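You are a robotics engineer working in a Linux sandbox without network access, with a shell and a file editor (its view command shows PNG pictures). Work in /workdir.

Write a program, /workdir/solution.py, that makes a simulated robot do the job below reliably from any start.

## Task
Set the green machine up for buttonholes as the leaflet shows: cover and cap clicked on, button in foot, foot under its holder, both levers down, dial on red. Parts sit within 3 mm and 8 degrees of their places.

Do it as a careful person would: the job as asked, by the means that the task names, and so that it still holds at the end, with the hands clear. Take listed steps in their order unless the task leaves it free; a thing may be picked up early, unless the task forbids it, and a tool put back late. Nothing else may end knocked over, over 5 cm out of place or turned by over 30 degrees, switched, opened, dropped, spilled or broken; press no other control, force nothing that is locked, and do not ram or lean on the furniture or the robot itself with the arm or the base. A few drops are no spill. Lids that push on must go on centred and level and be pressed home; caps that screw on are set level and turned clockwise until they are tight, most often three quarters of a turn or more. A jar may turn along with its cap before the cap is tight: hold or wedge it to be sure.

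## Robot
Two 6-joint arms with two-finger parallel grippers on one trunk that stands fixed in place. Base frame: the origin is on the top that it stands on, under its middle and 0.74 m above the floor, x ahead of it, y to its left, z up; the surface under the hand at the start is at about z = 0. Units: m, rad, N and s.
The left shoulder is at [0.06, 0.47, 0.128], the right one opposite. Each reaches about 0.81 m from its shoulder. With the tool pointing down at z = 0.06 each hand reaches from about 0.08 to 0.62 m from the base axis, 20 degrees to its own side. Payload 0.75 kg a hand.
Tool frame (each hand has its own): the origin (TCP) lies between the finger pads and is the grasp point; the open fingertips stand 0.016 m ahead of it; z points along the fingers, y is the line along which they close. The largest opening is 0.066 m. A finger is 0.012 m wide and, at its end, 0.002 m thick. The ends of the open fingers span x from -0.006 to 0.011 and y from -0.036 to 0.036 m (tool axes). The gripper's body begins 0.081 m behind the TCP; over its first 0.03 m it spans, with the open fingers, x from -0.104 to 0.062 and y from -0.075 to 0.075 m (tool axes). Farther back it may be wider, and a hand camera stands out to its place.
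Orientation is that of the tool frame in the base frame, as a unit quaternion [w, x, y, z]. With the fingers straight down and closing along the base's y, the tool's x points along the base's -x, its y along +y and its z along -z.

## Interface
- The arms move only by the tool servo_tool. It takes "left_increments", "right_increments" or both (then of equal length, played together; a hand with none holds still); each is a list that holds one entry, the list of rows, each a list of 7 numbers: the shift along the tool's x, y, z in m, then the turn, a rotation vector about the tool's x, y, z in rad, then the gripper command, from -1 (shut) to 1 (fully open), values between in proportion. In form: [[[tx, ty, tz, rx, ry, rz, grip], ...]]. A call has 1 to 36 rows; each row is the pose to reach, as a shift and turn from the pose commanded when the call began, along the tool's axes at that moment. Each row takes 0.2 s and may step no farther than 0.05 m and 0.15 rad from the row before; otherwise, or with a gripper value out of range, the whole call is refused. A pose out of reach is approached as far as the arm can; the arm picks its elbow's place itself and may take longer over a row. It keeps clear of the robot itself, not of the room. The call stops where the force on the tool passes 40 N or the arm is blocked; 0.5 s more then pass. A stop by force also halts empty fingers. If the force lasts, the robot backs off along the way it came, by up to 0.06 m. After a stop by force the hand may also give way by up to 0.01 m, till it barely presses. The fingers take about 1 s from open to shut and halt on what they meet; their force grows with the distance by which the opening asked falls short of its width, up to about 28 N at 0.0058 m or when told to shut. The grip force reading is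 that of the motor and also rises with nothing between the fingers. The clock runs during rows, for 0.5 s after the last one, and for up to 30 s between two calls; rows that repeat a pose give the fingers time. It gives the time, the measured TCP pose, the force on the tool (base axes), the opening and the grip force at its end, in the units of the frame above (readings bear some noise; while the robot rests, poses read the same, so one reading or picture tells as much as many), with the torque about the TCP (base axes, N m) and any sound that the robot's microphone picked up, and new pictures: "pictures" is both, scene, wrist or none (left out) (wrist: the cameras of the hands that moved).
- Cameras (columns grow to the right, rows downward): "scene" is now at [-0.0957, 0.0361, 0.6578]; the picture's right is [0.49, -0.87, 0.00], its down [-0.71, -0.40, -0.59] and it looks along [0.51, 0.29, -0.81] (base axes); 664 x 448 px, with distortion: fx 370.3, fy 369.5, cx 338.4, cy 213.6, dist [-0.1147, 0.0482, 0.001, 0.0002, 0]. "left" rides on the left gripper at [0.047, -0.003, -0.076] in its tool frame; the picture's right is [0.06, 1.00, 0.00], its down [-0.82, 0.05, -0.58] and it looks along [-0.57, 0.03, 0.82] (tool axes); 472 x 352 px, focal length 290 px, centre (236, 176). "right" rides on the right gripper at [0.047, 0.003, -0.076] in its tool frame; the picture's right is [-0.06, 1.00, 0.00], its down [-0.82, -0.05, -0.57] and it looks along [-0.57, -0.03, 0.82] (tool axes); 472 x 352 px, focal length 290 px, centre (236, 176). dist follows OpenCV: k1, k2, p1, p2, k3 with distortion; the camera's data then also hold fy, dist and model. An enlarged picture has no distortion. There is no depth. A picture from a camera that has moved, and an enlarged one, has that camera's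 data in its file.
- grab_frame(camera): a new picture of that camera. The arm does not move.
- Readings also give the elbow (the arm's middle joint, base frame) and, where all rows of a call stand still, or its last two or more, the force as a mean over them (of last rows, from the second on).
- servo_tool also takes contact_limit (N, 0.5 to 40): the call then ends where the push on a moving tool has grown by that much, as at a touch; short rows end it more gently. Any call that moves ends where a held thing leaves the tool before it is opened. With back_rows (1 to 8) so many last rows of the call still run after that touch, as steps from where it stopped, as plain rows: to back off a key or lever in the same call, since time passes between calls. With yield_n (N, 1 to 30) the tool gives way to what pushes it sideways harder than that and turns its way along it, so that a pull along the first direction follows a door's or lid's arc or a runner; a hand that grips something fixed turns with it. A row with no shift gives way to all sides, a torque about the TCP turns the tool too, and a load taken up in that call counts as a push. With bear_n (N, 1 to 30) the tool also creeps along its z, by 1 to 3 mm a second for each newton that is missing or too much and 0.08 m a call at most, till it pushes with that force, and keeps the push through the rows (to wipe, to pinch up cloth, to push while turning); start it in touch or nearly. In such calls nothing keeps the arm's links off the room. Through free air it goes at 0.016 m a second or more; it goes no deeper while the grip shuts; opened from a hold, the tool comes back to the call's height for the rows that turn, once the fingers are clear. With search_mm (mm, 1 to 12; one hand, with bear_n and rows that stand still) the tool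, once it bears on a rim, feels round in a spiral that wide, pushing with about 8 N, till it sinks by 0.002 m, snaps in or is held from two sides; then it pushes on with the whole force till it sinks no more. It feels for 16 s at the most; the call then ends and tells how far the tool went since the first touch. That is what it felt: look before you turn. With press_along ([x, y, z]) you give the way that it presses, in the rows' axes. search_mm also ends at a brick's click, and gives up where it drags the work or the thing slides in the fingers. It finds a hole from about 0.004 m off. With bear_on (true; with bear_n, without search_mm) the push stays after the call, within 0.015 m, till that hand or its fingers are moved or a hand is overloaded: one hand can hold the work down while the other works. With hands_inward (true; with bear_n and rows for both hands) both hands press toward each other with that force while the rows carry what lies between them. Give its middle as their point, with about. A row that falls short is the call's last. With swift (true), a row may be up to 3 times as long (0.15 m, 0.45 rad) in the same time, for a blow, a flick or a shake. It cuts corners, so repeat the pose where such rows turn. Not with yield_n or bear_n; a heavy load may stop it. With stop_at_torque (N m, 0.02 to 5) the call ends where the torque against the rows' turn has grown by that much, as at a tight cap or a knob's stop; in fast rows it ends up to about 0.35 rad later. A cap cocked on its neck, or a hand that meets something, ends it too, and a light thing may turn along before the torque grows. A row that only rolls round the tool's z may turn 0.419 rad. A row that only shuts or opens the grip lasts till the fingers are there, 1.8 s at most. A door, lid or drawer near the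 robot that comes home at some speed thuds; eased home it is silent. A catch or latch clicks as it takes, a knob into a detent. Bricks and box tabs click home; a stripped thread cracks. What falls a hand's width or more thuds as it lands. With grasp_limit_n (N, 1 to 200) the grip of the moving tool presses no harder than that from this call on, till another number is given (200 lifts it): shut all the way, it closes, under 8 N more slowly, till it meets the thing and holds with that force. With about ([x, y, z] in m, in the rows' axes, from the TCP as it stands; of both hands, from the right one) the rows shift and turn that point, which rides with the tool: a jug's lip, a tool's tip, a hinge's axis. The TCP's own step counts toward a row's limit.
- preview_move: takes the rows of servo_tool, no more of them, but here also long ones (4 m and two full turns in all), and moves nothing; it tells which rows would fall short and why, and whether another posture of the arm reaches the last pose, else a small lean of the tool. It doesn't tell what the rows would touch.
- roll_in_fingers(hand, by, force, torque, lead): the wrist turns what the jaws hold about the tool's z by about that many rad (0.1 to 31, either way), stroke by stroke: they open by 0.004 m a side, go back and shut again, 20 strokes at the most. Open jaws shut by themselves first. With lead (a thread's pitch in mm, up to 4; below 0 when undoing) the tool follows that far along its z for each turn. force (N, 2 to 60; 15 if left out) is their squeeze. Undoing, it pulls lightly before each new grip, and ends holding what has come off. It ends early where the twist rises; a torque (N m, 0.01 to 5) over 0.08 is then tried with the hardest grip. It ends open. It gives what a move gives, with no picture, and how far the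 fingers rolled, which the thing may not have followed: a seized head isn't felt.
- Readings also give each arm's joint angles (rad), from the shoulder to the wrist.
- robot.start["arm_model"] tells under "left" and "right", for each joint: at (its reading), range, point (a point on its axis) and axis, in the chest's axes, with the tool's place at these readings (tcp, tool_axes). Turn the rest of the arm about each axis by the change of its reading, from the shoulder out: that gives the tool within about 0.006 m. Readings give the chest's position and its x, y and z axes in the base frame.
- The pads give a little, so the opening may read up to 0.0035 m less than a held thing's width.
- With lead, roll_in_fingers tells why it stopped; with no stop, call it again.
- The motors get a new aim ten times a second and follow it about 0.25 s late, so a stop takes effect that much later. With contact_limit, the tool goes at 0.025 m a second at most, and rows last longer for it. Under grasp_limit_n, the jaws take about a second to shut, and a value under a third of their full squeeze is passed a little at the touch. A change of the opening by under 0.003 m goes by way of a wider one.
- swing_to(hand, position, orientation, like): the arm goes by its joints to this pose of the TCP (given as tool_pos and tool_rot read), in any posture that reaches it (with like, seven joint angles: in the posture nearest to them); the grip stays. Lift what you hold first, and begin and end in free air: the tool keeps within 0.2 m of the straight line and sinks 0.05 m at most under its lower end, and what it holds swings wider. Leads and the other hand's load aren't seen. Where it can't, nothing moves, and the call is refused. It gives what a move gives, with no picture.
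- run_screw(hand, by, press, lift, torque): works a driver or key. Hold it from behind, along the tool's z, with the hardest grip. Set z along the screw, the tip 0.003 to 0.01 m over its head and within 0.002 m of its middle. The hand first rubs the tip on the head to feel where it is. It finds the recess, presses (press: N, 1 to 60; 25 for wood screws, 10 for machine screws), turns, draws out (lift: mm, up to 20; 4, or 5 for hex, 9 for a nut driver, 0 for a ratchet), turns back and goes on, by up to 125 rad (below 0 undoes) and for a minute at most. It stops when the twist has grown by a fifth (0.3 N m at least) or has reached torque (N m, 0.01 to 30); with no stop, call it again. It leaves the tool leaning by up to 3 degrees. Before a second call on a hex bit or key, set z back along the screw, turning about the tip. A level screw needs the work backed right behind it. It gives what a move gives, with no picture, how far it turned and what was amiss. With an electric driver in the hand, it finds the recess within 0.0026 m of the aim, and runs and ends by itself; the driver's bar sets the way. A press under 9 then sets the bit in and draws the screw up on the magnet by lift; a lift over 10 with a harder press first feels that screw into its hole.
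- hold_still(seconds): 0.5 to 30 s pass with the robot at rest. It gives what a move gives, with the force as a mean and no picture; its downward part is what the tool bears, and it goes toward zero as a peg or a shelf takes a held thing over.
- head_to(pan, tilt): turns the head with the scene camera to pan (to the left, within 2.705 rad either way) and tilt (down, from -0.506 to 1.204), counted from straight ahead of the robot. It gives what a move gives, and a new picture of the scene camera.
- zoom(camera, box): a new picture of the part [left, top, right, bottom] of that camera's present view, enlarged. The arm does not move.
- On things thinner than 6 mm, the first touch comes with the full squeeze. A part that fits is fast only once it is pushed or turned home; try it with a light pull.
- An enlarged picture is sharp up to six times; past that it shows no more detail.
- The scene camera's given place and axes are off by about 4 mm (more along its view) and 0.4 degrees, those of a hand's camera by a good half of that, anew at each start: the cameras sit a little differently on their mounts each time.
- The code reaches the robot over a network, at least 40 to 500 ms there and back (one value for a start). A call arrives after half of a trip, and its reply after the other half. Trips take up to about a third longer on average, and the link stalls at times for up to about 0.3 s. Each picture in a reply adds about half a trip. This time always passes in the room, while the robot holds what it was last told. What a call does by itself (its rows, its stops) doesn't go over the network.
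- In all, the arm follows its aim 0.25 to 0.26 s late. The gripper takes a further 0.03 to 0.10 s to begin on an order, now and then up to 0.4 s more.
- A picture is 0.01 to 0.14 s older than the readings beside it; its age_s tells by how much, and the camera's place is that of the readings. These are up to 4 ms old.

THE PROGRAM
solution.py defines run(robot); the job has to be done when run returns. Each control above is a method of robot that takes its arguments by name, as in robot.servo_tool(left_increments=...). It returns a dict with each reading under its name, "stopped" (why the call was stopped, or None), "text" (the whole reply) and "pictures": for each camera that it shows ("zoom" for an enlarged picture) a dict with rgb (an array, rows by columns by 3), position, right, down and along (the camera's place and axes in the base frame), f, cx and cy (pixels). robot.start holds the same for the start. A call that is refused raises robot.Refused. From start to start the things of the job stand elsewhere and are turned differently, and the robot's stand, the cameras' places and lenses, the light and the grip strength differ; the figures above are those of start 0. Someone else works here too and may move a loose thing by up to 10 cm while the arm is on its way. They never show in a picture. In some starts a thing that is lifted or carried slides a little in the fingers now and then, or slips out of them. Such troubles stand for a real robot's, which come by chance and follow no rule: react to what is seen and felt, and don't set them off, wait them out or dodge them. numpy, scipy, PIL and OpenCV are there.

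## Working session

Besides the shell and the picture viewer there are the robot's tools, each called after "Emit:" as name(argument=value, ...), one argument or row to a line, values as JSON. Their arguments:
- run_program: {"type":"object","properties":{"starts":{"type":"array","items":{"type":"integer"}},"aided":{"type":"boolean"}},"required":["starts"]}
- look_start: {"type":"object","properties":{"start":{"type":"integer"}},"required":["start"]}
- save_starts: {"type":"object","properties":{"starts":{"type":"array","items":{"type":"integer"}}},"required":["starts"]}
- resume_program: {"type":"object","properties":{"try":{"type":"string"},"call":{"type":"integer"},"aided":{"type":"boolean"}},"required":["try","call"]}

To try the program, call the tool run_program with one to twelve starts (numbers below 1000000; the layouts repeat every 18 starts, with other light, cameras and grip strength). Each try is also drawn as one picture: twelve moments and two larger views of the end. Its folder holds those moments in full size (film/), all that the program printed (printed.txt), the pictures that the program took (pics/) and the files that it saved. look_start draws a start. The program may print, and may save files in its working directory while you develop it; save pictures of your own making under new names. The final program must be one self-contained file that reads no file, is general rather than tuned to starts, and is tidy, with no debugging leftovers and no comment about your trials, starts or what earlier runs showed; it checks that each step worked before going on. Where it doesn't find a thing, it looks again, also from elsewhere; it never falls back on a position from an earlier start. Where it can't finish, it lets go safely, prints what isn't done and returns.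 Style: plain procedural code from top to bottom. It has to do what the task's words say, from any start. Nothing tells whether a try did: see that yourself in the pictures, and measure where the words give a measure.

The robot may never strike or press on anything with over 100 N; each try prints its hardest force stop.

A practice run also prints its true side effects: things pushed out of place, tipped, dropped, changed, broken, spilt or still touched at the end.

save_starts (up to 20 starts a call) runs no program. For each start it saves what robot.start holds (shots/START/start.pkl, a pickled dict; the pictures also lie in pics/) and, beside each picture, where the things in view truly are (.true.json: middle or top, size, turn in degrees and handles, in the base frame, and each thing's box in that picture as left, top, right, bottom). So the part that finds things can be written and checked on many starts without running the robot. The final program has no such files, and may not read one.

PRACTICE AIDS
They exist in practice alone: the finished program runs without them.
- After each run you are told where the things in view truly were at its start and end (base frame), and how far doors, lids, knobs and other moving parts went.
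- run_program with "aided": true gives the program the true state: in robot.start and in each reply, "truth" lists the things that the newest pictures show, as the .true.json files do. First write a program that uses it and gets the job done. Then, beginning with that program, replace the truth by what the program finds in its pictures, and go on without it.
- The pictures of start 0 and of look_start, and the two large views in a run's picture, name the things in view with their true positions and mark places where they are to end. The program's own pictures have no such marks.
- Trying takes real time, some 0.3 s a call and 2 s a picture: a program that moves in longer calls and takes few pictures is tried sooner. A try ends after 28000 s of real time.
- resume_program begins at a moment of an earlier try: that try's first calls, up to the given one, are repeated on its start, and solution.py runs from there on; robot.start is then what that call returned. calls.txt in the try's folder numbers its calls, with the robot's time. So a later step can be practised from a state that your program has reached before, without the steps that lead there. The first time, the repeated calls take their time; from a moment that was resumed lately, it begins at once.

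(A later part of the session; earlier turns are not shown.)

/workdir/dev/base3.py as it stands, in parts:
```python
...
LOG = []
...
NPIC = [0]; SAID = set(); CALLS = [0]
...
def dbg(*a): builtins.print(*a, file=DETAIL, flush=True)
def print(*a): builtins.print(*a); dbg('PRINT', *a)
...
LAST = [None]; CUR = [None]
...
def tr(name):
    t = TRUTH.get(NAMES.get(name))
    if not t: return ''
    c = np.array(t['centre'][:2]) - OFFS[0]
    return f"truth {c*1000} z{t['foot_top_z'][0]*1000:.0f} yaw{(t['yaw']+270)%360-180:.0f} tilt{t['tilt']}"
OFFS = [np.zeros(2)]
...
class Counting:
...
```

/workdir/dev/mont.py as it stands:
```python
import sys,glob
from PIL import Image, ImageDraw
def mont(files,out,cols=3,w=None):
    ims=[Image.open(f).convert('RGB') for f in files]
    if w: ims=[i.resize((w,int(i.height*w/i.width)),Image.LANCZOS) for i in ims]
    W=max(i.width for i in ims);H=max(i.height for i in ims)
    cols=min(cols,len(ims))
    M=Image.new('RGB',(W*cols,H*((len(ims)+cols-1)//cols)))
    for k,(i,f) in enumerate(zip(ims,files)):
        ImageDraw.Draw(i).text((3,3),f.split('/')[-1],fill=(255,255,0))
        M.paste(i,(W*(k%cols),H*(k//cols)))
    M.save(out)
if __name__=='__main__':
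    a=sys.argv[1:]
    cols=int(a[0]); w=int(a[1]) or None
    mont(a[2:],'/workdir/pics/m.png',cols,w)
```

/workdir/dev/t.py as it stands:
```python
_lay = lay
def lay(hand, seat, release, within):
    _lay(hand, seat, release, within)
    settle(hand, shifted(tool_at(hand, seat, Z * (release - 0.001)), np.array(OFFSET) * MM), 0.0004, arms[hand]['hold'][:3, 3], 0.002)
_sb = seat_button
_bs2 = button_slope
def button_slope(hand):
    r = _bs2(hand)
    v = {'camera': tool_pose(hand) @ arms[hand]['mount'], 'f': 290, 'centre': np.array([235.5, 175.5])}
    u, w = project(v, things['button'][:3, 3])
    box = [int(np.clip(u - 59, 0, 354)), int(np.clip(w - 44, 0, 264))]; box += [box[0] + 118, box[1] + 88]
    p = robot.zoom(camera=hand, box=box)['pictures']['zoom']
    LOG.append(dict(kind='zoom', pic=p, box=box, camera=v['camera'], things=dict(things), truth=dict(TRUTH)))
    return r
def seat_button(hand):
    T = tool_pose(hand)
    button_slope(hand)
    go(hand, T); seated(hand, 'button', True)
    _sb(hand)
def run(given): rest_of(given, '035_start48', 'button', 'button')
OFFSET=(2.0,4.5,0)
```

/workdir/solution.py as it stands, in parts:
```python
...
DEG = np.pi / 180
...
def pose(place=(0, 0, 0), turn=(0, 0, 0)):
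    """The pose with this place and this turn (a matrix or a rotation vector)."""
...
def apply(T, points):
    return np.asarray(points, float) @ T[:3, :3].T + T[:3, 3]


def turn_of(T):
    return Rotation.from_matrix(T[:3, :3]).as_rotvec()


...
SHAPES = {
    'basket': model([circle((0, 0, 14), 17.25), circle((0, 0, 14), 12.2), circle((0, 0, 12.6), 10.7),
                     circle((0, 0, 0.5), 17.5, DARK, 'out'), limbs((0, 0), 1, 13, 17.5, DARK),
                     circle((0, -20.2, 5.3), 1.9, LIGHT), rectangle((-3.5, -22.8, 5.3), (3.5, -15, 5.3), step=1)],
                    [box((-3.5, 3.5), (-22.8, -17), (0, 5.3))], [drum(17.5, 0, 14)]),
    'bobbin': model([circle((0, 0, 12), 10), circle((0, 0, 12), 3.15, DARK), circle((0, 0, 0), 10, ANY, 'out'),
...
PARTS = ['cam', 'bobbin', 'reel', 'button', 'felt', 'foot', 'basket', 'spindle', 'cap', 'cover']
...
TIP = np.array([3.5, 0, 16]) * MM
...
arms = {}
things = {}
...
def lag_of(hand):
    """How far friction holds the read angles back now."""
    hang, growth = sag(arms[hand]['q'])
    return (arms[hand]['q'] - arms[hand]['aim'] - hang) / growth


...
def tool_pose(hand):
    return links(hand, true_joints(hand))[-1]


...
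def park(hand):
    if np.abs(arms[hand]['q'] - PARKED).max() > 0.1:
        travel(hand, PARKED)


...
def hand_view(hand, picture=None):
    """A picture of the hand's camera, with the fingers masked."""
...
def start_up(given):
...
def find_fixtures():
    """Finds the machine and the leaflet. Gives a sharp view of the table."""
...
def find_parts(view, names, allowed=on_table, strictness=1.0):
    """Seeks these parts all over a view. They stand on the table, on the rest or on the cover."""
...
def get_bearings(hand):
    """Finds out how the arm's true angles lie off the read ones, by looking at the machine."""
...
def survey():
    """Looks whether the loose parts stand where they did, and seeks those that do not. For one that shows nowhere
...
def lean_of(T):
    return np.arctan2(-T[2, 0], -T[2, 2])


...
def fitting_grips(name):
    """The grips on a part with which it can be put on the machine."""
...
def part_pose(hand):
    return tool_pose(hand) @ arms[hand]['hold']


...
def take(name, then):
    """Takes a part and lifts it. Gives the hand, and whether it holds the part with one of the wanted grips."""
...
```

```bash
cd /workdir; sed -n 140,373p src/h_move.py; cat src/i_look.py
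```

```text
        before, way, lag = q, new_way, new_lag
        aims.append(aim_for(q, lag))
    stopped = command(hand, aims + aims[-1:])
    if learn and not stopped:
        stuck = (arm['q'] - turned_at) * way < 0.0004
        seen = np.clip(lag_of(hand) - 0.15 * PLAY * way * stuck, -MOST_LAG, MOST_LAG)
        arm['behind'] = np.where(way > 0, seen, np.where(way < 0, np.minimum(arm['behind'], seen - 0.5 * PLAY), arm['behind']))
        arm['ahead'] = np.where(way < 0, seen, np.where(way > 0, np.maximum(arm['ahead'], seen + 0.5 * PLAY), arm['ahead']))
    return stopped


def gap_between(A, B):
    """How far two poses are apart: distance and angle."""
    return np.linalg.norm(A[:3, 3] - B[:3, 3]), np.linalg.norm(turn_of(inv(A) @ B))


def line_to(hand, T, step, start=None):
    """The read angles along a straight line of the tool; None if a part of it is out of range."""
    start = tool_pose(hand) if start is None else start
    far, angle = gap_between(start, T)
    count, turn = int(max(far / step, angle / (4 * step), 0.01)) + 1, turn_of(T @ inv(start))
    path = [solve(hand, shifted(turned(start, turn * k, start[:3, 3]), (T - start)[:3, 3] * k), 0.02) for k in np.arange(count + 1) / count]
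    if any(q is None for q in path) or np.abs(np.diff(path, axis=0)).max() > 0.5:
        return None
    return path[1:]


def glide(hand, T, speed=0.05, learn=True):
    path = line_to(hand, T, speed * 0.2)
    if path is None:
        raise Trouble('a straight move is out of reach')
    return follow(hand, path, learn)


def trim(hand, T, point):
    """Corrects a small sideways miss of a point of the tool with the joints that have least friction."""
    arm, now = arms[hand], tool_pose(hand)
    weights, costs = np.array([5, 5, 0.5, 0.1, 0.1, 0.15]), np.array([0.6, 30, 30, 0.15, 0.15, 0.15])
    moves = tool_moves(hand, true_joints(hand))
    moves[:3] += np.cross(moves[3:].T, now[:3, :3] @ point).T
    moves *= weights[:, None]
    miss = np.r_[apply(T - now, point), turn_of(T @ inv(now))] * weights
    step = np.linalg.solve(moves.T @ moves + np.diag(costs ** 2), moves.T @ miss)
    way, lag, before = np.sign(step) * (np.abs(step) > 0.0005), lag_of(hand), arm['q']
    slack = lag - np.where(way > 0, np.minimum(arm['behind'], lag), np.where(way < 0, np.maximum(arm['ahead'], lag), lag))
    command(hand, [arm['aim'] + step * np.abs(way) + slack] * 4)
    seen = np.clip(lag_of(hand) - 0.2 * PLAY * way * ((arm['q'] - before) * way < 0.0004), -MOST_LAG, MOST_LAG)
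    arm['behind'] = np.where(way > 0, 0.4 * arm['behind'] + 0.6 * seen, arm['behind'])
    arm['ahead'] = np.where(way < 0, 0.4 * arm['ahead'] + 0.6 * seen, arm['ahead'])


def settle(hand, T, within=0.0006, point=TIP, height=0.0015):
    """Brings a point of the tool to its place in free air and corrects what the soft joints leave."""
    for k in range(10):
        miss = apply(T - tool_pose(hand), point)
        if k < 3 and (np.hypot(*miss[:2]) > 0.003 or abs(miss[2]) > height or gap_between(tool_pose(hand), T)[1] > 1.5 * DEG):
            if glide(hand, T):
                raise Trouble('the hand met something')
        elif within * max(1, k / 5) < np.hypot(*miss[:2]) < 0.005:
            trim(hand, T, point)
        else:
            break


def dip_step(hand, point, depth):
    """The turn of the shoulder alone that lowers a point of the tool by depth, and how far it takes it sideways."""
    twist = joint_twists(hand, true_joints(hand))[:, 1]
    motion = twist[:3] + np.cross(twist[3:], apply(tool_pose(hand), point))
    return np.eye(6)[1] * depth / -motion[2], motion * (1, 1, 0) * depth / -motion[2]


def dip(hand, depth, point=TIP):
    """Lowers or raises the tool a little with one joint, which keeps its line best."""
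    step, count = dip_step(hand, point, depth)[0], int(abs(depth) / 0.002) + 1
    return follow(hand, [arms[hand]['q'] + step * (k + 1) / count for k in range(count)], learn=False)


def relax(hand):
    """Takes back what the commands run ahead of joints that something holds up."""
    lag = lag_of(hand)
    if (np.abs(lag) > 2.2 * PLAY).any():
        command(hand, [aim_for(arms[hand]['q'], np.clip(lag, -0.7 * PLAY, 0.7 * PLAY))] * 2)


def rise(hand, height):
    """Lifts the tool straight off what it touches."""
    goal = apply(tool_pose(hand), TIP)[2] + height
    for _ in range(3):
        if (rest := goal - apply(tool_pose(hand), TIP)[2]) > 0.3 * height:
            dip(hand, -rest - 0.001)


def come_down(hand, T, above, within, point=TIP, tries=2):
    """Brings the tool exactly over a pose that may be in touch with something, and from there down to it."""
    settle(hand, shifted(T, above * Z - dip_step(hand, point, above)[1]), within, point)
    dip(hand, apply(tool_pose(hand) - T, point)[2], point)
    for _ in range(tries):
        if (rest := apply(tool_pose(hand) - T, point)[2]) > 0.0007:
            command(hand, [arms[hand]['aim'] + dip_step(hand, point, min(rest, 0.002))[0]] * 2)
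        elif rest < -0.002:
            dip(hand, rest, point)


def set_gap(hand, gap):
    arms[hand]['grip'] = float(np.clip(2 * gap / WIDEST - 1, -1, 1))
    command(hand, [arms[hand]['aim']])


# ---------------------------------------------------------------- finding a free way

def hand_balls(hand, gap=None):
    arm = arms[hand]
    rows = [BODY, finger_balls(arm['gap'] if gap is None else gap)]
    return np.vstack(rows + ([moved_balls(arm['hold'], part_balls(arm['load']))] if arm['load'] else []))


def obstacles(but=()):
    held = [arm['load'] for arm in arms.values()]
    return [(SHAPES[name], T) for name, T in things.items() if name not in but and name not in held]


def off_segment(points, a, b):
    share = np.clip((points - a) @ (b - a) / ((b - a) @ (b - a)), 0, 1)
    return np.linalg.norm(points - a - np.outer(share, b - a), axis=1)


def room_at(hand, q, balls, around_it, table=0.0):
    """How far each ball of the hand, and last the arm as a whole, is from anything else.
    The wrist also keeps off the line above the shoulder, where the arm would change its posture,
    and the arm keeps off the angles at which it has been stopped."""
    frames = links(hand, true_joints(hand, q))
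    shoulder, elbow, wrist = (frames[k][:3, 3] for k in (1, 2, 4))
    balls = moved_balls(frames[-1], balls)
    arm = arm_balls(hand, true_joints(hand, q))
    room = room_for(np.vstack([balls, arm[3:]]), around_it, table)
    body = balls[balls[:, 3] < 0.03]
    own = min((off_segment(body[:, :3], shoulder, elbow) - body[:, 3]).min() - 0.03,
              (off_segment(body[:, :3], elbow, wrist + 0.2 * (elbow - wrist)) - body[:, 3]).min() - 0.02,
              (wrist - shoulder) @ frames[0][:3, 0] - 0.055,
              (np.linalg.norm(apply(links(hand, q)[-1], GUARD[:, :3]) - SHOULDER[hand] + 0.09 * Z, axis=1) - GUARD[:, 3]).min() + arms[hand]['nearer'],
              *(0.1 * np.abs(q - barred).max() - 0.005 for barred in arms[hand]['barred']))
    return np.r_[room[:len(balls)], min(room[len(balls):].min(), own)]


def steps_between(hand, a, b, step):
    middle = links(hand, (a + b) / 2)[-1]
    far, angle = np.add(gap_between(links(hand, a)[-1], middle), gap_between(middle, links(hand, b)[-1]))
    return int(max(far / step, angle / (3.3 * step), np.abs(b - a).max() / (4 * step))) + 1


def route(hand, goal, margin, effort):
    """Waypoints of joint angles that lead to the goal clear of everything; None if so many random tries find none."""
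    start, balls, around_it = arms[hand]['q'], hand_balls(hand), obstacles()
    ends = [(links(hand, q)[-1], room_at(hand, q, balls, around_it).min()) for q in (start, goal)]

    def free(a, b):
        count = steps_between(hand, a, b, 0.015)
        for k in sorted(range(1, count + 1), key=lambda k: -(k & -k)):
            q = a + (b - a) * k / count
            T = links(hand, q)[-1]
            need = min([margin] + [room - 0.002 + 0.12 * np.dot(gap_between(T, end), (1, 0.15)) for end, room in ends])
            if room_at(hand, q, balls, around_it).min() < need:
                return False
        return True

    def retreats(end):
        T, ways = links(hand, true_joints(hand, end))[-1], [[end]]
        for direction in (Z, -T[:3, 2], unit(Z - T[:3, 2])):
            way = [end]
            for far in (0.03, 0.06, 0.1, 0.15, 0.21):
                q = solve(hand, shifted(T, far * direction))
                if q is None or np.abs(q - way[-1]).max() > 0.8 or not free(way[-1], q):
                    break
                way = way + [q]
                ways.append(way)
        drawn_in = np.r_[end[0], PARKED[1:5], end[5]]
        return ways + [way + [drawn_in] for way in sorted(ways, key=len)[-2:] if free(way[-1], drawn_in)]

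    def shortened(way):
        short = []
        while len(way) > 1:
            way = way[next((i for i in range(len(way) - 1, 1, -1) if free(way[0], way[i])), 1):]
            short.append(way[0])
        return short

    if free(start, goal):
        return [goal]
    trees, chance = [retreats(start), retreats(goal)], np.random.default_rng(0)
    for out, back in sorted(((a, b) for a in trees[0] for b in trees[1]), key=lambda pair: len(pair[0] + pair[1]))[1:]:
        if free(out[-1], back[-1]):
            return shortened(out + back[::-1])
    low, high = np.minimum(start, goal), np.maximum(start, goal)
    for k in range(effort):
        wide = 0.3 + k / 600
        q = chance.uniform(np.maximum(low - wide, np.maximum(JOINT_LOW + 0.05, [-9, -9, 0.5, -2.7, 0.3, -9])), np.minimum(high + wide, JOINT_HIGH - 0.05))
        mine, other = (min(tree, key=lambda way: np.abs(way[-1] - q).sum()) for tree in (trees[k % 2], trees[1 - k % 2]))
        q = mine[-1] + (q - mine[-1]) * min(1, chance.choice([0.15, 0.4, 1.0]) / np.abs(q - mine[-1]).max())
        if free(mine[-1], q):
            trees[k % 2].append(mine + [q])
            if free(q, other[-1]):
                return shortened((mine + [q] + other[::-1])[::-1 if k % 2 else 1])
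    return None


def travel(hand, goal):
    """Moves the arm through free air to these read angles."""
    step = 0.028 if arms[hand]['load'] else 0.036
    way = route(hand, goal, 0.022, 300) or route(hand, goal, 0.012, 600) or route(hand, goal, 0.006, 1500)
    if way is None:
        raise Trouble('no free way for the %s arm' % hand)
    way = [arms[hand]['q']] + way
    marks = np.cumsum([0] + [steps_between(hand, a, b, step) for a, b in zip(way, way[1:])])
    shares = np.r_[0.4, np.arange(1.1, marks[-1] - 1.2), marks[-1] - 0.7, marks[-1] - 0.2, marks[-1]] if marks[-1] > 2 else np.arange(1, 4) * marks[-1] / 3
    if follow(hand, list(np.array([np.interp(shares, marks, angles) for angles in np.transpose(way)]).T)):
        arms[hand]['barred'].append(arms[hand]['q'])
        raise Trouble('the %s arm was stopped on its way' % hand)
    if np.abs(arms[hand]['q'] - goal).max() > 0.08:
        aim_anew(hand)
        raise Trouble('the %s arm fell short of its goal' % hand)


def park(hand):
    if np.abs(arms[hand]['q'] - PARKED).max() > 0.1:
        travel(hand, PARKED)


def go(hand, T):
    """Moves the tool through free air to a pose, once the other arm is out of the way."""
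    other, goal = OTHER[hand], solve(hand, T, 0.02)
    if goal is None:
        raise Trouble('a pose is out of reach')
    if abs(tool_pose(other)[1, 3]) < 0.3 or abs(links(other, arms[other]['q'])[4][1, 3]) < 0.3:
        park(other)
    travel(hand, goal)


# ---------------------------------------------------------------- looking

def aim_view(hand, view):
    arm = arms[hand]
    view['camera'] = tool_pose(hand) @ arm['mount']
    view['screens'] = obstacles(('stands', 'others'))
    if arm['load']:
        view['screens'].append((SHAPES[arm['load']], tool_pose(hand) @ arm['hold']))


def find_mount(hand, picture):
    """Finds how the hand's camera sits, from the fingers that it sees."""
    arm, view, shape = arms[hand], make_view(picture, MOUNT[hand]), fingers(arms[hand]['gap'])
    free = freedoms(MOUNT[hand][:3, 3], (0.002, 0.002, 0.003), 0.004, MOUNT[hand][:3, :3])
    T, met = fit(view, shape, np.eye(4), free, 26, spread(view, shape, np.eye(4), free, 40), 8)[:2]
    if met > arm['mount_met']:
        arm.update(mount=inv(T) @ MOUNT[hand], mount_met=met)


def hand_view(hand, picture=None):
    """A picture of the hand's camera, with the fingers masked."""
    arm, picture = arms[hand], picture or take_readings(robot.grab_frame(camera=hand))['pictures'][hand]
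    if arm['mount_met'] < 0.85 and arm['grip'] > 0.95 and not done:
        find_mount(hand, picture)
    view = make_view(picture, np.eye(4))
    aim_view(hand, view)
    view['mask'] = covered(view, [(fingers(arm['gap']), tool_pose(hand))])
    return view


def start_up(given):
    global robot
    robot = given
    things.clear()
    things['stands'] = np.eye(4)
    misses.clear()
    done.clear()
    for hand in OTHER:
        arms[hand] = {'off': np.zeros(8), 'behind': -PLAY, 'ahead': PLAY, 'load': None, 'barred': [], 'nearer': 0.0}
    take_readings(robot.start)
    for hand, arm in arms.items():
        arm.update(aim=arm['q'], seen_at=arm['q'], grip=min(1.0, 2 * arm['gap'] / WIDEST - 1), mount=MOUNT[hand], mount_met=0.5)
        hand_view(hand, robot.start['pictures'].get(hand))


def sight(hand, view, name, own=np.zeros((6, 0)), least=0.5, turns=0, starts=40):
    """Fits a thing that may be off by its own freedoms, and turned any way if turns are to be tried.
    If it shows, both its pose and the arm's true angles are put right. Gives how well it fits."""
    arm, shape, T = arms[hand], SHAPES[name], things[name]
    middle = outline(view, shape, T)[0]
    if len(middle) < 24:
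        return 0.0
    drift = 0.04 + 0.12 * min(np.abs(arm['q'] - arm['seen_at']).max(), 1.0)
    root = np.linalg.cholesky(arm['doubt'] + np.diag((OFF_DOUBT * drift) ** 2))
    free = np.hstack([-np.hstack([joint_twists(hand, true_joints(hand)), np.eye(6)[:, :2]]) @ root, own])
    reach = np.clip(3 * np.linalg.norm(pixel_motion(view, middle.mean(0, keepdims=True), free)[0], 2), 10, 110)
    found, met, x, doubt = fit(view, shape, T, free, reach, spread(view, shape, T, free, starts), 4 + starts // 30)
    if turns and met > 0.2:
        T = T @ pose(turn=Z * yaw_of(inv(found) @ best_turn(view, shape, found, turns)[0]))
        found, met, x, doubt = refine([view], shape, T, free, x)
    if met >= least:
        arm.update(off=arm['off'] + root @ x[:8], doubt=root @ doubt[:8, :8] @ root.T, seen_at=arm['q'])
        things[name] = displaced(T, own @ x[8:])
        nudge(hand, things[name] @ inv(found) @ view['camera'] @ inv(arm['mount']))
        aim_view(hand, view)
    return met


def nudge(hand, T):
    """Takes this for the tool's true pose."""
    for _ in range(2):
        now = tool_pose(hand)
        miss = np.r_[(T - now)[:3, 3], turn_of(T @ inv(now))]
        arms[hand]['off'] = arms[hand]['off'] + np.r_[np.linalg.solve(tool_moves(hand, true_joints(hand)), miss), 0, 0]


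def scene_view(pan=0.45, tilt=0.98):
    picture = take_readings(robot.head_to(pan=pan, tilt=tilt))['pictures']['scene']
    return make_view(picture, camera_of(picture))


def enlarged(wide, place, f=1150, camera='scene'):
    """The part of a camera's present view round a place, enlarged."""
    size = np.array(wide['rgb'].shape[1::-1])
    part = np.round(size * wide['f'] / f)
    low = np.clip(project(wide, place) - part / 2, 0, size - part).astype(int)
    picture = robot.zoom(camera=camera, box=[*low.tolist(), *(low + part).astype(int).tolist()])['pictures']['zoom']
    return make_view(picture, wide['camera'])


def table_view(wide, more=()):
    return stitched(wide, [enlarged(wide, (x, y, 0)) for x, y in ((0.12, 0.1), (0.14, 0.38), (0.38, 0.14), (0.38, 0.42))] + list(more))


def find_fixtures():
    """Finds the machine and the leaflet. Gives a sharp view of the table."""
    for pan, tilt in ((0.45, 0.98), (0.3, 0.85), (0.6, 0.8)):
        wide = scene_view(pan, tilt)
        machine, met = seek_fixture(wide, 'machine', (0.2, 0.46), (-0.1, 0.21))
        if met > 0.45:
            break
    else:
        raise Trouble('the machine was not found')
    view = table_view(wide, [enlarged(wide, apply(machine, (0.06, -0.075, 0.15)), 950)])
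    things['machine'] = fit(cropped(view, SHAPES['machine'], machine, 30), SHAPES['machine'], machine, level_freedoms(machine, 0.004, 0.02), 16)[0]
    things['others'] = things['machine']
    for name in CONTROLS:
        set_control(name, 0)
    wide.update(mask=covered(wide, [(SHAPES['machine'], things['machine'])], 2), cache={})
    leaflet, met = seek_fixture(wide, 'leaflet', (0.45, 0.71), (0.1, 0.46), LEAFLET_SLANT)
    if met > 0.45:
        things['leaflet'] = leaflet
    return view


def loose_parts():
    return [name for name in PARTS if name not in done and name not in [arm['load'] for arm in arms.values()]]


def unplaced_parts():
    return [name for name in loose_parts() if name not in things]


def on_machine(name):
    return things[name][2, 3] > 0.03


def lose(name):
    """Notes that a part is not where it was thought to be."""
    misses.append((name, things.pop(name)[:3, 3]))
    return Trouble('the %s is not where it was' % name)


def stands_on(upper, lower):
    return upper != lower and distances(SHAPES[lower], apply(inv(things[lower]), things[upper][None, :3, 3] + 0.001 * Z))[0] < 0.004


def on_rest(view, name):
    """Whether a part that shows in a view lies on its bar of the rest; the rest is sought if it was not known to be there."""
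    place = levelled(view, things[name], BARS[name][2])[:3, 3]
    if 'rest' in things and np.linalg.norm(apply(things['rest'], BARS[name]) - place) < 0.012:
        return True
    rest, met = seek_rest(view, BARS[name], place)
    if met > 0.53:
        things['rest'] = rest
    return met > 0.53


def find_parts(view, names, allowed=on_table, strictness=1.0):
    """Seeks these parts all over a view. They stand on the table, on the rest or on the cover."""
    found = []
    for name in names:
        T, met = seek(view, name, {other: T for other, T in things.items() if other not in ('stands', 'others')}, allowed)
        if met > strictness * SURE.get(name, 0.47):
            things[name] = T
            found.append(name)
    for name in found:
        if name in BARS:
            things[name] = levelled(view, things[name], BARS[name][2] * on_rest(view, name))
        if 'cover' in things and things[name][2, 3] < MM and stands_on(name, 'cover'):
            things[name] = levelled(view, things[name], 2.5 * MM)


def look_at_machine(hand, place, heading, lean):
    """Takes the tool to a pose by the machine (mm, degrees) if it can. Gives the view and whether the machine showed in it."""
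    T = things['machine'] @ pose(np.array(place) * MM, tool_axes(heading * DEG, lean * DEG))
    q = solve(hand, T)
    if q is None or room_at(hand, q, hand_balls(hand), obstacles()).min() < 0.01:
        return None, False
    go(hand, T)
    view = hand_view(hand)
    return view, sight(hand, view, 'machine', least=0.58, starts=180) >= 0.58


def get_bearings(hand):
    """Finds out how the arm's true angles lie off the read ones, by looking at the machine."""
    lookouts = {'left': [((-75, 45, 150), 140, -25), ((-45, 70, 200), -55, 20), ((-75, -10, 140), 180, -40)],
                'right': [((-85, -190, 200), -140, -35), ((-70, -170, 270), 50, 20), ((20, -170, 310), -135, -25)]}
    seen = set()
    arms[hand]['doubt'] = np.diag(OFF_DOUBT ** 2)
    for lookout in lookouts[hand] * 2:
        if len(seen) < 2 and lookout not in seen and look_at_machine(hand, *lookout)[1]:
            seen.add(lookout)
    if not seen:
        raise Trouble('the %s hand did not see the machine' % hand)


def search():
    """Seeks the parts whose places are not known with the hand's camera, behind the machine and all over the table."""
    for lookout in (((116, 88, 300), -45, 15), ((150, 40, 330), -70, 25), ((0, 130, 250), -20, 0), ((0, 300, 250), 0, 0),
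                    ((-90, 60, 250), -60, 0), ((-130, 230, 250), -90, 0), ((-70, 400, 250), 30, 0)):
        if unplaced_parts() and (view := look_at_machine('left', *lookout)[0]):
            find_parts(view, unplaced_parts())


def gone(view, name):
    """Whether the view shows that a part no longer stands where it did."""
    shape, T = SHAPES[name], things[name]
    part = {**cropped(view, shape, T, 30), 'screens': obstacles(('stands', 'others'))}
    return not on_machine(name) and shown(part, shape, T) > 0.6 and fit(part, shape, T, level_freedoms(T, 0.004, 0.03), 12, tries=2)[1] < 0.48


def survey():
    """Looks whether the loose parts stand where they did, and seeks those that do not. For one that shows nowhere
    for sure the likeliest place is taken at which the hand has not yet looked in vain."""
    for hand in OTHER:
        park(hand)
    view = table_view(scene_view())
    for name in loose_parts():
        if name in things and gone(view, name):
            del things[name]
    find_parts(view, unplaced_parts())
    search()
    for name in unplaced_parts():
        vain = np.array([place for other, place in misses if other == name] + [(9, 9, 9)])
        if len(vain) % 4:
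            find_parts(view, [name], lambda places: on_table(places) & (np.linalg.norm(places[:, None] - vain, axis=2).min(1) > 0.02), 0.6)
```

```bash
cd /workdir; P=runs/044_start68/pics; python dev/mont.py 3 520 $P/487_zoom.png $P/491_left.png $P/493_left.png $P/510_left.png $P/515_zoom.png $P/558_zoom.png; cat $P/493_left.json | head -30
```

```text
{"position": [0.0292, 0.3058, 0.1233], "right": [0.986, -0.1536, 0.064], "down": [-0.1411, -0.9757, -0.1679], "along": [0.0882, 0.1565, -0.9838], "f": 289.9, "cx": 236.0, "cy": 176.0, "age_s": 0.086}
```

View /workdir/pics/m.png

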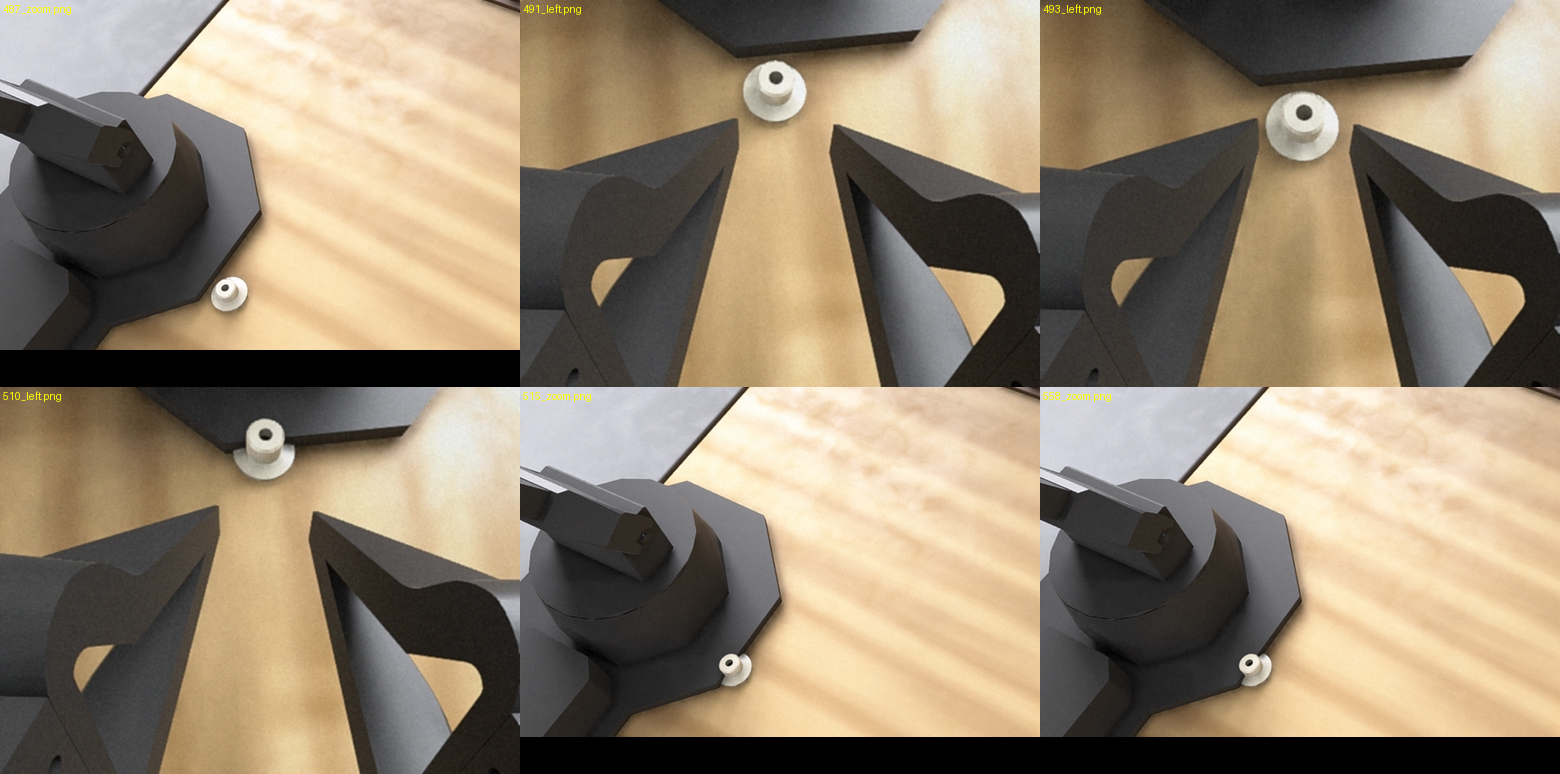

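```bash
cd /workdir; cat dev/base3.py; cat mk.sh; sed -n 1,76p src/d_parts.py; cat src/c_kin.py
```

```text
import pickle, time, traceback, builtins
np.set_printoptions(suppress=True, precision=1, linewidth=200)
LOG = []
TRUTH = {}
NAMES={'basket':'black bobbin basket','bobbin':'plastic bobbin','cover':'smoked well cover','cam':'yellow buttonhole cam','spindle':'long spool spindle','felt':'red felt washer','reel':'silk reel','cap':'reel cap','foot':'grey sliding foot','button':'coat button','rest':'small parts rest'}
NPIC = [0]; SAID = set(); CALLS = [0]
DETAIL = open('detail.txt', 'w')
def dbg(*a): builtins.print(*a, file=DETAIL, flush=True)
def print(*a): builtins.print(*a); dbg('PRINT', *a)
_tr = take_readings
def take_readings(reply):
    LAST[0] = reply
    odd = [l for l in (reply.get('text') or '').split('\n') if l and not l.startswith(('t:', 'left_', 'right_', 'chest', 'head', 'left joints', 'right joints')) and 'truth' not in l and 'camera' not in l and 'picture' not in l and l.strip() != 'taken' and l not in SAID]
    SAID.update(l for l in odd if 'so far' in l)
    if odd: dbg('    !', reply.get('t'), ' | '.join(odd)[:330])
    truth = reply.get('truth') or []
    truth = truth if isinstance(truth, dict) else {t['name']: t for t in truth}
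    for n, full in NAMES.items():
        if full in truth and full in TRUTH and n != CUR[0] and np.linalg.norm(np.subtract(truth[full]['centre'], TRUTH[full]['centre'])) > 0.003 and n not in done:
            print(f"MOVED {n} during {CUR[0]} t={reply.get('t')} from {np.array(TRUTH[full]['centre'])*1000} {TRUTH[full]['yaw']} to {np.array(truth[full]['centre'])*1000} {truth[full]['yaw']} tilt {truth[full].get('tilt')}")
    TRUTH.update(truth)
    return _tr(reply)
LAST = [None]; CUR = [None]
_command = command
def command(hand, aims):
    e = dict(kind='cmd', hand=hand, q0=arms[hand]['q'], aims=np.array(aims)); LOG.append(e)
    try: return _command(hand, aims)
    finally: e.update(q=arms[hand]['q'], stopped=LAST[0].get('stopped'), gap=arms[hand]['gap'], text=LAST[0].get('text'))
_hand_view = hand_view
def hand_view(hand, picture=None):
    if picture is not None:
        v = _hand_view(hand, picture); dbg('mount', hand, round(arms[hand]['mount_met'], 2), (apply(inv(arms[hand]['mount']), TIP) - apply(inv(MOUNT[hand]), TIP)) * 1000); return v
    reply = take_readings(robot.grab_frame(camera=hand))
    picture = reply['pictures'][hand]
    ok, jpg = cv2.imencode('.png', picture['rgb'])
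    LOG.append(dict(kind='pic', n=NPIC[0], hand=hand, png=jpg, pic={k: v for k, v in picture.items() if k != 'rgb'}, arm={k: v for k, v in arms[hand].items()}, things=dict(things), truth=dict(TRUTH), t=reply.get('t'), machine=SHAPES['machine']['edges'], done=list(done)))
    NPIC[0] += 1
    return _hand_view(hand, picture)
def after(hand):
    e = next(e for e in LOG[::-1] if e['kind'] == 'pic'); e['arm2'] = dict(arms[hand]); e['things2'] = dict(things)
def tr(name):
    t = TRUTH.get(NAMES.get(name))
    if not t: return ''
    c = np.array(t['centre'][:2]) - OFFS[0]
    return f"truth {c*1000} z{t['foot_top_z'][0]*1000:.0f} yaw{(t['yaw']+270)%360-180:.0f} tilt{t['tilt']}"
OFFS = [np.zeros(2)]
_ff = find_fixtures
def find_fixtures():
    v = _ff(); m = things['machine'][:2, 3]
    OFFS[0] = np.array([0.3038, 0.0321]) + np.round((m - (0.3038, 0.0321)) / 0.05) * 0.05 - m
    dbg('machine', show(things['machine']), 'offs', OFFS[0] * 1000); return v
_fp = find_parts
def find_parts(view, names, *a):
    _fp(view, names, *a); names and dbg('  find', [(n, (things[n][:3, 3] * 1000).round().tolist() if n in things else None) for n in names])
_sight = sight
def sight(hand, view, name, *a, **k):
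    T0 = tool_pose(hand); P0 = things[name]
    m = _sight(hand, view, name, *a, **k); after(hand)
    dbg(f'  #{NPIC[0]-1} sight {name} {m:.2f} tool {(apply(tool_pose(hand)-T0,TIP))*1000} {np.degrees(gap_between(T0,tool_pose(hand))[1]):.1f}', '' if name == 'machine' else f'at {things[name][:3,3]*1000} {np.degrees(yaw_of(things[name])):.0f} {tr(name)}')
    return m
_feel = feel
def feel(hand, view, *a):
    h0 = arms[hand]['hold']; m = _feel(hand, view, *a); after(hand); h = arms[hand]['hold']; P = part_pose(hand)
    dbg(f"  #{NPIC[0]-1} feel {float(m):.2f} gap {arms[hand]['gap']*1000:.1f} d {(h-h0)[:3,3]*1000} {np.degrees(turn_of(h@inv(h0)))} at {P[:3,3]*1000} yaw{np.degrees(yaw_of(P)):.0f} tilt{np.degrees(np.arccos(min(1,P[2,2]))):.1f} {tr(arms[hand]['load'])}")
    return m
def report(what, hand):
    name = arms[hand]['load']
    if name:
        P = part_pose(hand); d = (P - seat_of(name))[:3, 3]
        dbg(f"  {what} {d*1000 if np.linalg.norm(d) < 0.1 else P[:3,3]*1000} tilt {np.degrees(np.arccos(min(1,P[2,2]))):.1f}")
_dip = dip
def dip(hand, depth, *a):
    if depth > 0: report('over', hand)
    r = _dip(hand, depth, *a)
    if depth > 0: report('down', hand)
    return r
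_stir = stir
def stir(hand, *a): _stir(hand, *a); report('stirred', hand)
_let_go = let_go
def let_go(hand, *a): report('release', hand); _let_go(hand, *a)
_take = take
def take(name, then):
    was = CUR[0]; CUR[0] = name; r = _take(name, then); dbg('  took', name, r, f'lean {lean_of(tool_pose(r[0]))/DEG:.0f}'); return r
_co = close_on
def close_on(hand, name, *a):
    n = len(LOG); r = _co(hand, name, *a); gaps = [round(e['gap'] * 1000, 1) for e in LOG[n:] if e['kind'] == 'cmd' and len(e['aims']) == 1]
    if len(gaps) > 1: dbg('  CLOSE', name, r, gaps)
    return r
_fit = fit; METS = []
def fit(*a, **k):
    r = _fit(*a, **k); METS.append(round(r[1], 2)); return r
_cs = locate
def locate(hand, name, *a):
    seat = things[name]; METS.clear(); r = _cs(hand, name, *a)
    dbg(f'  #{NPIC[0]-1} seat {name} mets {METS} {None if r is None else show(inv(seat) @ r)} seat {seat[:3,3]*1000} {tr(name)}')
    return r
_gone = gone
def gone(view, name):
    METS.clear(); r = _gone(view, name)
    if r: dbg('  gone', name, METS, tr(name))
    return r
_rc = read_control
def read_control(hand, name):
    r = _rc(hand, name); after(hand)
    full = {'lifter': 'cream lifter lever', 'trip': 'red trip lever', 'dial': 'green pattern dial'}[name]
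    dbg(f"  #{NPIC[0]-1} control {name} {r if r is None else round(r, 3)} truth {TRUTH.get(full, {}).get('now')}"); return r
_ds = do_step
def do_step(name, attempt):
    CUR[0] = name; dbg('==', name, 'call', CALLS[0], 'attempt', attempt)
    LOG.append(dict(kind='step', name=name, call=CALLS[0], attempt=attempt, arms={h: {**a, 'barred': list(a['barred'])} for h, a in arms.items()}, things=dict(things), done=list(done), machine=SHAPES['machine']['edges'], offs=OFFS[0], settings=dict(settings)))
    _ds(name, attempt)
class Counting:
    def __init__(s, r): s.r = r
    def __getattr__(s, k):
        v = getattr(s.r, k)
        if k in ('start', 'Refused'): return v
        def call(**kw): CALLS[0] += 1; return v(**kw)
        return call
def resume(given, run_dir, step):
    global robot
    robot = Counting(given)
    e = next(e for e in pickle.load(open(f'/workdir/runs/{run_dir}/log.pkl', 'rb')) if e['kind'] == 'step' and e['name'] == step)
    arms.update(e['arms']); things.update(e['things']); done[:] = e['done']; SHAPES['machine'] = {**SHAPES['machine'], 'edges': e['machine']}; OFFS[0] = e['offs']; CALLS[0] = e['call']
    for a in arms.values(): a.setdefault('barred', []); a.setdefault('nearer', 0); a.setdefault('mount_met', 1)
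    take_readings(given.start)
    settings.update(e.get('settings', dict.fromkeys(CONTROLS, 0)))
def show(T): return f"{(T[:3,3]*1000).round(1)} {np.degrees(turn_of(T)).round(1)}"
_run = run
def run(given):
    try: _run(Counting(given))
    except Exception: print(traceback.format_exc())
    finally: pickle.dump(LOG, open('log.pkl', 'wb'))

def rest_of(given, run_dir, step, last=None):
    try:
        resume(given, run_dir, step)
        del STEPS[STEPS.index(last or STEPS[-1]) + 1:]
        do_steps()
        withdraw()
    except Exception: print(traceback.format_exc())
    finally: pickle.dump(LOG, open('log.pkl', 'wb'))

_bs = button_slope
def button_slope(hand):
    METS.clear(); r = _bs(hand); dbg(f'  #{NPIC[0]-1} SLOPE {np.degrees(r)} mets {METS} {tr("button")}'); return r
_sw = sweep_button
def sweep_button(hand, T, way): dbg('  sweep', way * 1000); _sw(hand, T, way); dbg('   ended', apply(tool_pose(hand) - T, TIP) * 1000)
_dg = drag_button
def drag_button(hand, T, way): dbg('  drag', way * 1000); _dg(hand, T, way)
_ps = plan_stand
def plan_stand(hand, then):
    r = _ps(hand, then); dbg('  stand', show(r[0]), 'as held' if r[1] is arms[hand]['hold'] else 'AS IT HANGS', round(lean_of(inv(r[1])) / DEG)); return r
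cat src/[a-y]_*.py dev/base3.py ${1:-dev/t.py} > solution.py


# ---------------------------------------------------------------- the loose things
# Each has its origin under its middle and is turned as it sits on the machine, whose front faces -x.

def opposite(tone):
    return tuple(-c for c in tone)


def around(count, distance, height, first=0):
    return [(distance * np.cos(a), distance * np.sin(a), height) for a in first * DEG + np.arange(count) * 2 * np.pi / count]


def foot_edges():
    edges = [rectangle((-65.3, -10.5, 9), (-49.1, 10.5, 9), ANY, 1.5, 1.2),
             circle((49.5, 0, 6.8), 10.4, span=(-48, 48)), circle((49.5, 0, 6.8), 10.4, span=(132, 228)),
             rectangle((-4, 10.5, 9), (0, 15, 9), step=1.5), rectangle((14, 10.5, 9), (18, 15, 9), step=1.5),
             line((-34.7, -2.5, 5), (-34.7, 2.5, 5), X, Z, LIGHT), line((-33.3, -2.5, 5), (-33.3, 2.5, 5), -X, Z, LIGHT)]
    for x, half, z, inside, face in ((65.5, 10, 6.8, -X, Z), (33.6, 10, 6.8, X, Z), (65.5, 10, 0, -X, X), (-65.3, 10, 0, X, -X),
                                     (13.7, 7, 2.9, X, Z), (-24.3, 7, 1.1, -X, Z), (-43.4, 7, 1.1, X, Z)):
        edges.append(line((x, -half, z), (x, half, z), inside, face))
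    for side in (Y, -Y):
        for x0, x1, y, z, inside, face in ((-63, 64, 10.5, 0, -side, side), (-46, 31, 10.5, 4.45, -side, Z),
                                           (-46, 31, 7.5, 4.45, side, Z), (-22, 13, 7.5, 0, side, -side),
                                           (34, 42, 10.5, 6.8, -side, Z), (57, 65, 10.5, 6.8, -side, Z)):
            edges.append(line((x0, y * side[1], z), (x1, y * side[1], z), inside, face, step=3.5))
    return edges


def button_model(tone):
    holes = [circle(c, 0.9, DARK, n=6) for c in around(4, 3.1, 4, 45)]
    return model([circle((0, 0, 3), 9.95, tone), circle((0, 0, 5), 8)] + holes, drums=[drum(10, 0, 4.5)])


SHAPES = {
    'basket': model([circle((0, 0, 14), 17.25), circle((0, 0, 14), 12.2), circle((0, 0, 12.6), 10.7),
                     circle((0, 0, 0.5), 17.5, DARK, 'out'), limbs((0, 0), 1, 13, 17.5, DARK),
                     circle((0, -20.2, 5.3), 1.9, LIGHT), rectangle((-3.5, -22.8, 5.3), (3.5, -15, 5.3), step=1)],
                    [box((-3.5, 3.5), (-22.8, -17), (0, 5.3))], [drum(17.5, 0, 14)]),
    'bobbin': model([circle((0, 0, 12), 10), circle((0, 0, 12), 3.15, DARK), circle((0, 0, 0), 10, ANY, 'out'),
                     limbs((0, 0), 1.5, 10.5, 9.4, RED, 1.5)] + [circle(c, 1.95, RED, n=8) for c in around(6, 6.73, 12, 30)],
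                    drums=[drum(10, 0, 12)]),
    'cover': model([rectangle((-21.7, -32.6, 2.5), (21.7, 32.6, 2.5), ANY, 1),
                    rectangle((-19.1, -13.1, 11), (-13.4, 13.1, 11), ANY, 1, 1.5),
                    line((-19.1, -13, 2.5), (-19.1, 13, 2.5), X, -X), line((-13.4, -13, 2.5), (-13.4, 13, 2.5), -X, X)],
                   [box((-19.1, -13.4), (-13.1, 13.1), (0, 11)), box((-21.7, 21.7), (-32.6, 32.6), (1.3, 2.5))]),
    'cam': model([circle((0, 0, 15), 17.7), circle((0, 0, 15), 5.4, DARK, span=(-125, 125)), circle((0, 0, 5), 17.7, ANY, 'out'),
                  line((-3.3, -3.5, 15), (-3.3, 3.5, 15), X, Z, DARK, 1),
                  rectangle((-13.55, -7.95, 15), (-7.6, 7.95, 15), LABEL, 0.3, 1.5),
                  rectangle((-11.3, -5.65, 15), (-9.9, 5.65, 15), opposite(LABEL), 0.1, 2)]
                 + [circle((0, 0, 5), radius, YELLOW, span=(a + middle - 7, a + middle + 7), n=3)
                    for a in range(0, 360, 40) for radius, middle in ((24, 0), (21.6, 20))],
                 drums=[drum(17.7, 0, 15), drum(24, 0, 5)]),
    'spindle': model([circle((0, 0, 20.6), 13), circle((0, 0, 12.5), 13, ANY, 'out'), limbs((0, 0), 13, 20, 13, ANY, 1.5),
                      limbs((0, 0), 24, 88, 2.7), circle((0, 0, 90), 1.8), limbs((0, 0), 1, 11, 3.8, ANY, 1.5)],
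                     drums=[drum(13, 12.5, 20.6), drum(2.7, 20, 90), drum(3.8, 0, 13)]),
    'felt': model([circle((0, 0, 4), 14), circle((0, 0, 4), 3.5), circle((0, 0, 0), 14, ANY, 'out')],
                  drums=[drum(14, 0, 4)]),
    'reel': model([circle((0, 0, 54), 14.95), circle((0, 0, 54), 12.8, RED), circle((0, 0, 54), 5.4, opposite(RED)),
                   circle((0, 0, 52.9), 3.45, DARK), limbs((0, 0), 4, 50, 14.6, RED), circle((0, 0, 0), 15, ANY, 'out'),
                   circle((0, 0, 2.2), 14.6, ANY, 'out')], drums=[drum(15, 0, 54)]),
    'cap': model([circle((0, 0, 2.8), 14.1), circle((0, 0, 0), 14.1, ANY, 'out'), circle((0, 0, 15), 7.5),
                  circle((0, 0, 15), 3, DARK), limbs((0, 0), 4, 14, 8.1, ANY, 1.5)],
                 drums=[drum(8.1, 0, 15), drum(14.1, 0, 2.8)]),
    'foot': model(foot_edges(), [box((-65.5, -49), (-10.5, 10.5), (0, 9)), box((-49, 34), (7.5, 10.5), (0, 4.5)),
                                 box((-49, 34), (-10.5, -7.5), (0, 4.5)), box((33.6, 39), (-10.5, 10.5), (0, 6.8)),
                                 box((60, 65.5), (-10.5, 10.5), (0, 6.8)), box((13.7, 65.5), (-10.5, 10.5), (0, 2.9)),
                                 box((-4, 0), (10.5, 15), (0, 9)), box((14, 18), (10.5, 15), (0, 9))]),
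    'button': button_model(BLUE),
    'rest': model([rectangle((-22, -90, 5.6), (22, 90, 5.6), ANY, 2, 6), rectangle((-14.5, 47.5, 20), (14.5, 76, 20), ANY, 1, 2),
                   circle((0, 62, 20), 4.3, DARK)]
                  + [line((22 * side, -88, 0), (22 * side, 88, 0), Z, X * side, DARK, 6) for side in (1, -1)]
                  + [line((-20, 90 * side, 0), (20, 90 * side, 0), Z, Y * side, DARK, 4) for side in (1, -1)],
                  [box((-22, 22), (-90, 90), (0, 5.6)), box((-14.5, 14.5), (47.5, 76), (0, 20)),
                   box((-16.2, 16.2), (-4.5, 4.5), (0, 14)), box((-16.2, 16.2), (-66.8, -57.8), (0, 14))]),
}


# ---------------------------------------------------------------- the arms' geometry

UPPER_ARM, FOREARM, HAND, ELBOW_SET = 0.30585, 0.3, 0.1997, 0.1959
JOINT_LOW = np.array([-3.054, -1.815, 0.30, -3.054, -1.832, -3.054])
JOINT_HIGH = np.array([3.054, 1.221, 3.106, 3.054, 2.199, 3.054])
SHOULDER = {'left': np.array([0.06, 0.47, 0.128]), 'right': np.array([0.06, -0.47, 0.128])}
MIRROR = {'left': np.array([-1, 1, 1, -1, 1, -1]), 'right': np.ones(6)}
OTHER = {'left': 'right', 'right': 'left'}


def links(hand, q):
    """The frames of the six joints (each turns about its z or y) and, last, of the tool.
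    Two more numbers after the angles shift the whole arm along x and y."""
    frames = [pose(SHOULDER[hand] + np.r_[q[6:], 0, 0, 0][:3], Z * q[0])]
    elbow = UPPER_ARM * np.array([np.sin(ELBOW_SET), 0, np.cos(ELBOW_SET)])
    for place, turn in ((0, Y * q[1]), (elbow, Y * q[2]), (0, Z * q[3]), (Z * FOREARM, Y * q[4]), (0, Z * q[5])):
        frames.append(frames[-1] @ pose(place, turn))
    return frames + [frames[-1] @ pose(Z * HAND)]


def joint_twists(hand, q):
    """How the tool moves with each joint: columns of shift (at the base's origin) and turn."""
    frames = links(hand, q)[:6]
    axes = [frame[:3, k] for frame, k in zip(frames, (2, 1, 1, 2, 1, 2))]
    return np.array([np.r_[np.cross(frame[:3, 3], axis), axis] for frame, axis in zip(frames, axes)]).T


def joints_for(hand, T):
    """The joint angles for a tool pose, elbow up and wrist bent forward; None if it is too far."""
    wrist = T[:3, 3] - HAND * T[:3, 2] - SHOULDER[hand]
    out, far = np.hypot(wrist[0], wrist[1]), np.linalg.norm(wrist)
    cosine = (far ** 2 - UPPER_ARM ** 2 - FOREARM ** 2) / (2 * UPPER_ARM * FOREARM)
    if abs(cosine) > 1:
        return None
    bend = np.arccos(cosine)
    upper = np.arctan2(out, wrist[2]) - np.arctan2(FOREARM * np.sin(bend), UPPER_ARM + FOREARM * cosine)
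    q = [np.arctan2(wrist[1], wrist[0]), upper - ELBOW_SET, bend + ELBOW_SET]
    R = (pose(turn=Z * q[0]) @ pose(turn=Y * (q[1] + q[2])))[:3, :3].T @ T[:3, :3]
    return np.array(q + [np.arctan2(R[1, 2], R[0, 2]), np.arccos(np.clip(R[2, 2], -1, 1)), np.arctan2(R[2, 1], -R[2, 0])])
```

```bash
cd /workdir; cat > dev/t_near.py <<'E'

WATCH = [None]
_cmd2 = command
def command(hand, aims):
    r = _cmd2(hand, aims)
    if WATCH[0]:
        name = WATCH[0]; hand_view(hand); T = tool_pose(hand)
        P = things.get(name, np.eye(4))
        dbg(f"   #{NPIC[0]-1} tip-part {(apply(T, TIP) - P[:3,3])*1000} lean {lean_of(T)/DEG:.1f} gap {arms[hand]['gap']*1000:.1f} lag {(lag_of(hand)*1000)} f {np.array(LAST[0].get(hand+'_ft_force'))} {tr(name)}")
    return r
_co2 = close_on
def close_on(hand, name, pick, *a):
    dbg('  pick', pick['grip'], 'want', (apply(a[0], TIP) - things[name][:3, 3]) * 1000, 'q', arms[hand]['q'].round(2).tolist(), 'off', arms[hand]['off'] * 1000)
    WATCH[0] = name
    try: return _co2(hand, name, pick, *a)
    finally: WATCH[0] = None
def run(given):
    try:
        start_up(Counting(given))
        find_parts(find_fixtures(), PARTS)
        for hand in ('right', 'left'):
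            get_bearings(hand)
        things['stands'] = pose(np.r_[(arms['left']['off'] + arms['right']['off'])[6:] / 2, 0])
        name = min((n for n in PARTS if n in things), key=lambda n: np.linalg.norm(things[n][:2, 3] - (0.06, 0.47)))
        CUR[0] = name; park('right'); park('left')
        dbg('==', name, 'call', CALLS[0])
        LOG.append(dict(kind='step', name=name, call=CALLS[0], attempt=0, arms={h: {**a, 'barred': list(a['barred'])} for h, a in arms.items()}, things=dict(things), done=list(done), machine=SHAPES['machine']['edges'], offs=OFFS[0], settings=dict(settings)))
        for attempt in range(4):
            for arm in arms.values(): arm['nearer'] = 0.006 * attempt
            try:
                hand, fits = take(name, fitting_grips(name))
                print('took', name, attempt, np.degrees(turn_of(part_pose(hand)))[:2]); break
            except Trouble as t:
                print(t)
                if name not in things: survey()
    except Exception: print(traceback.format_exc())
    finally: pickle.dump(LOG, open('log.pkl', 'wb'))
E
sh mk.sh dev/t_near.py; python -m py_compile solution.py
```

```text
(no output)
```

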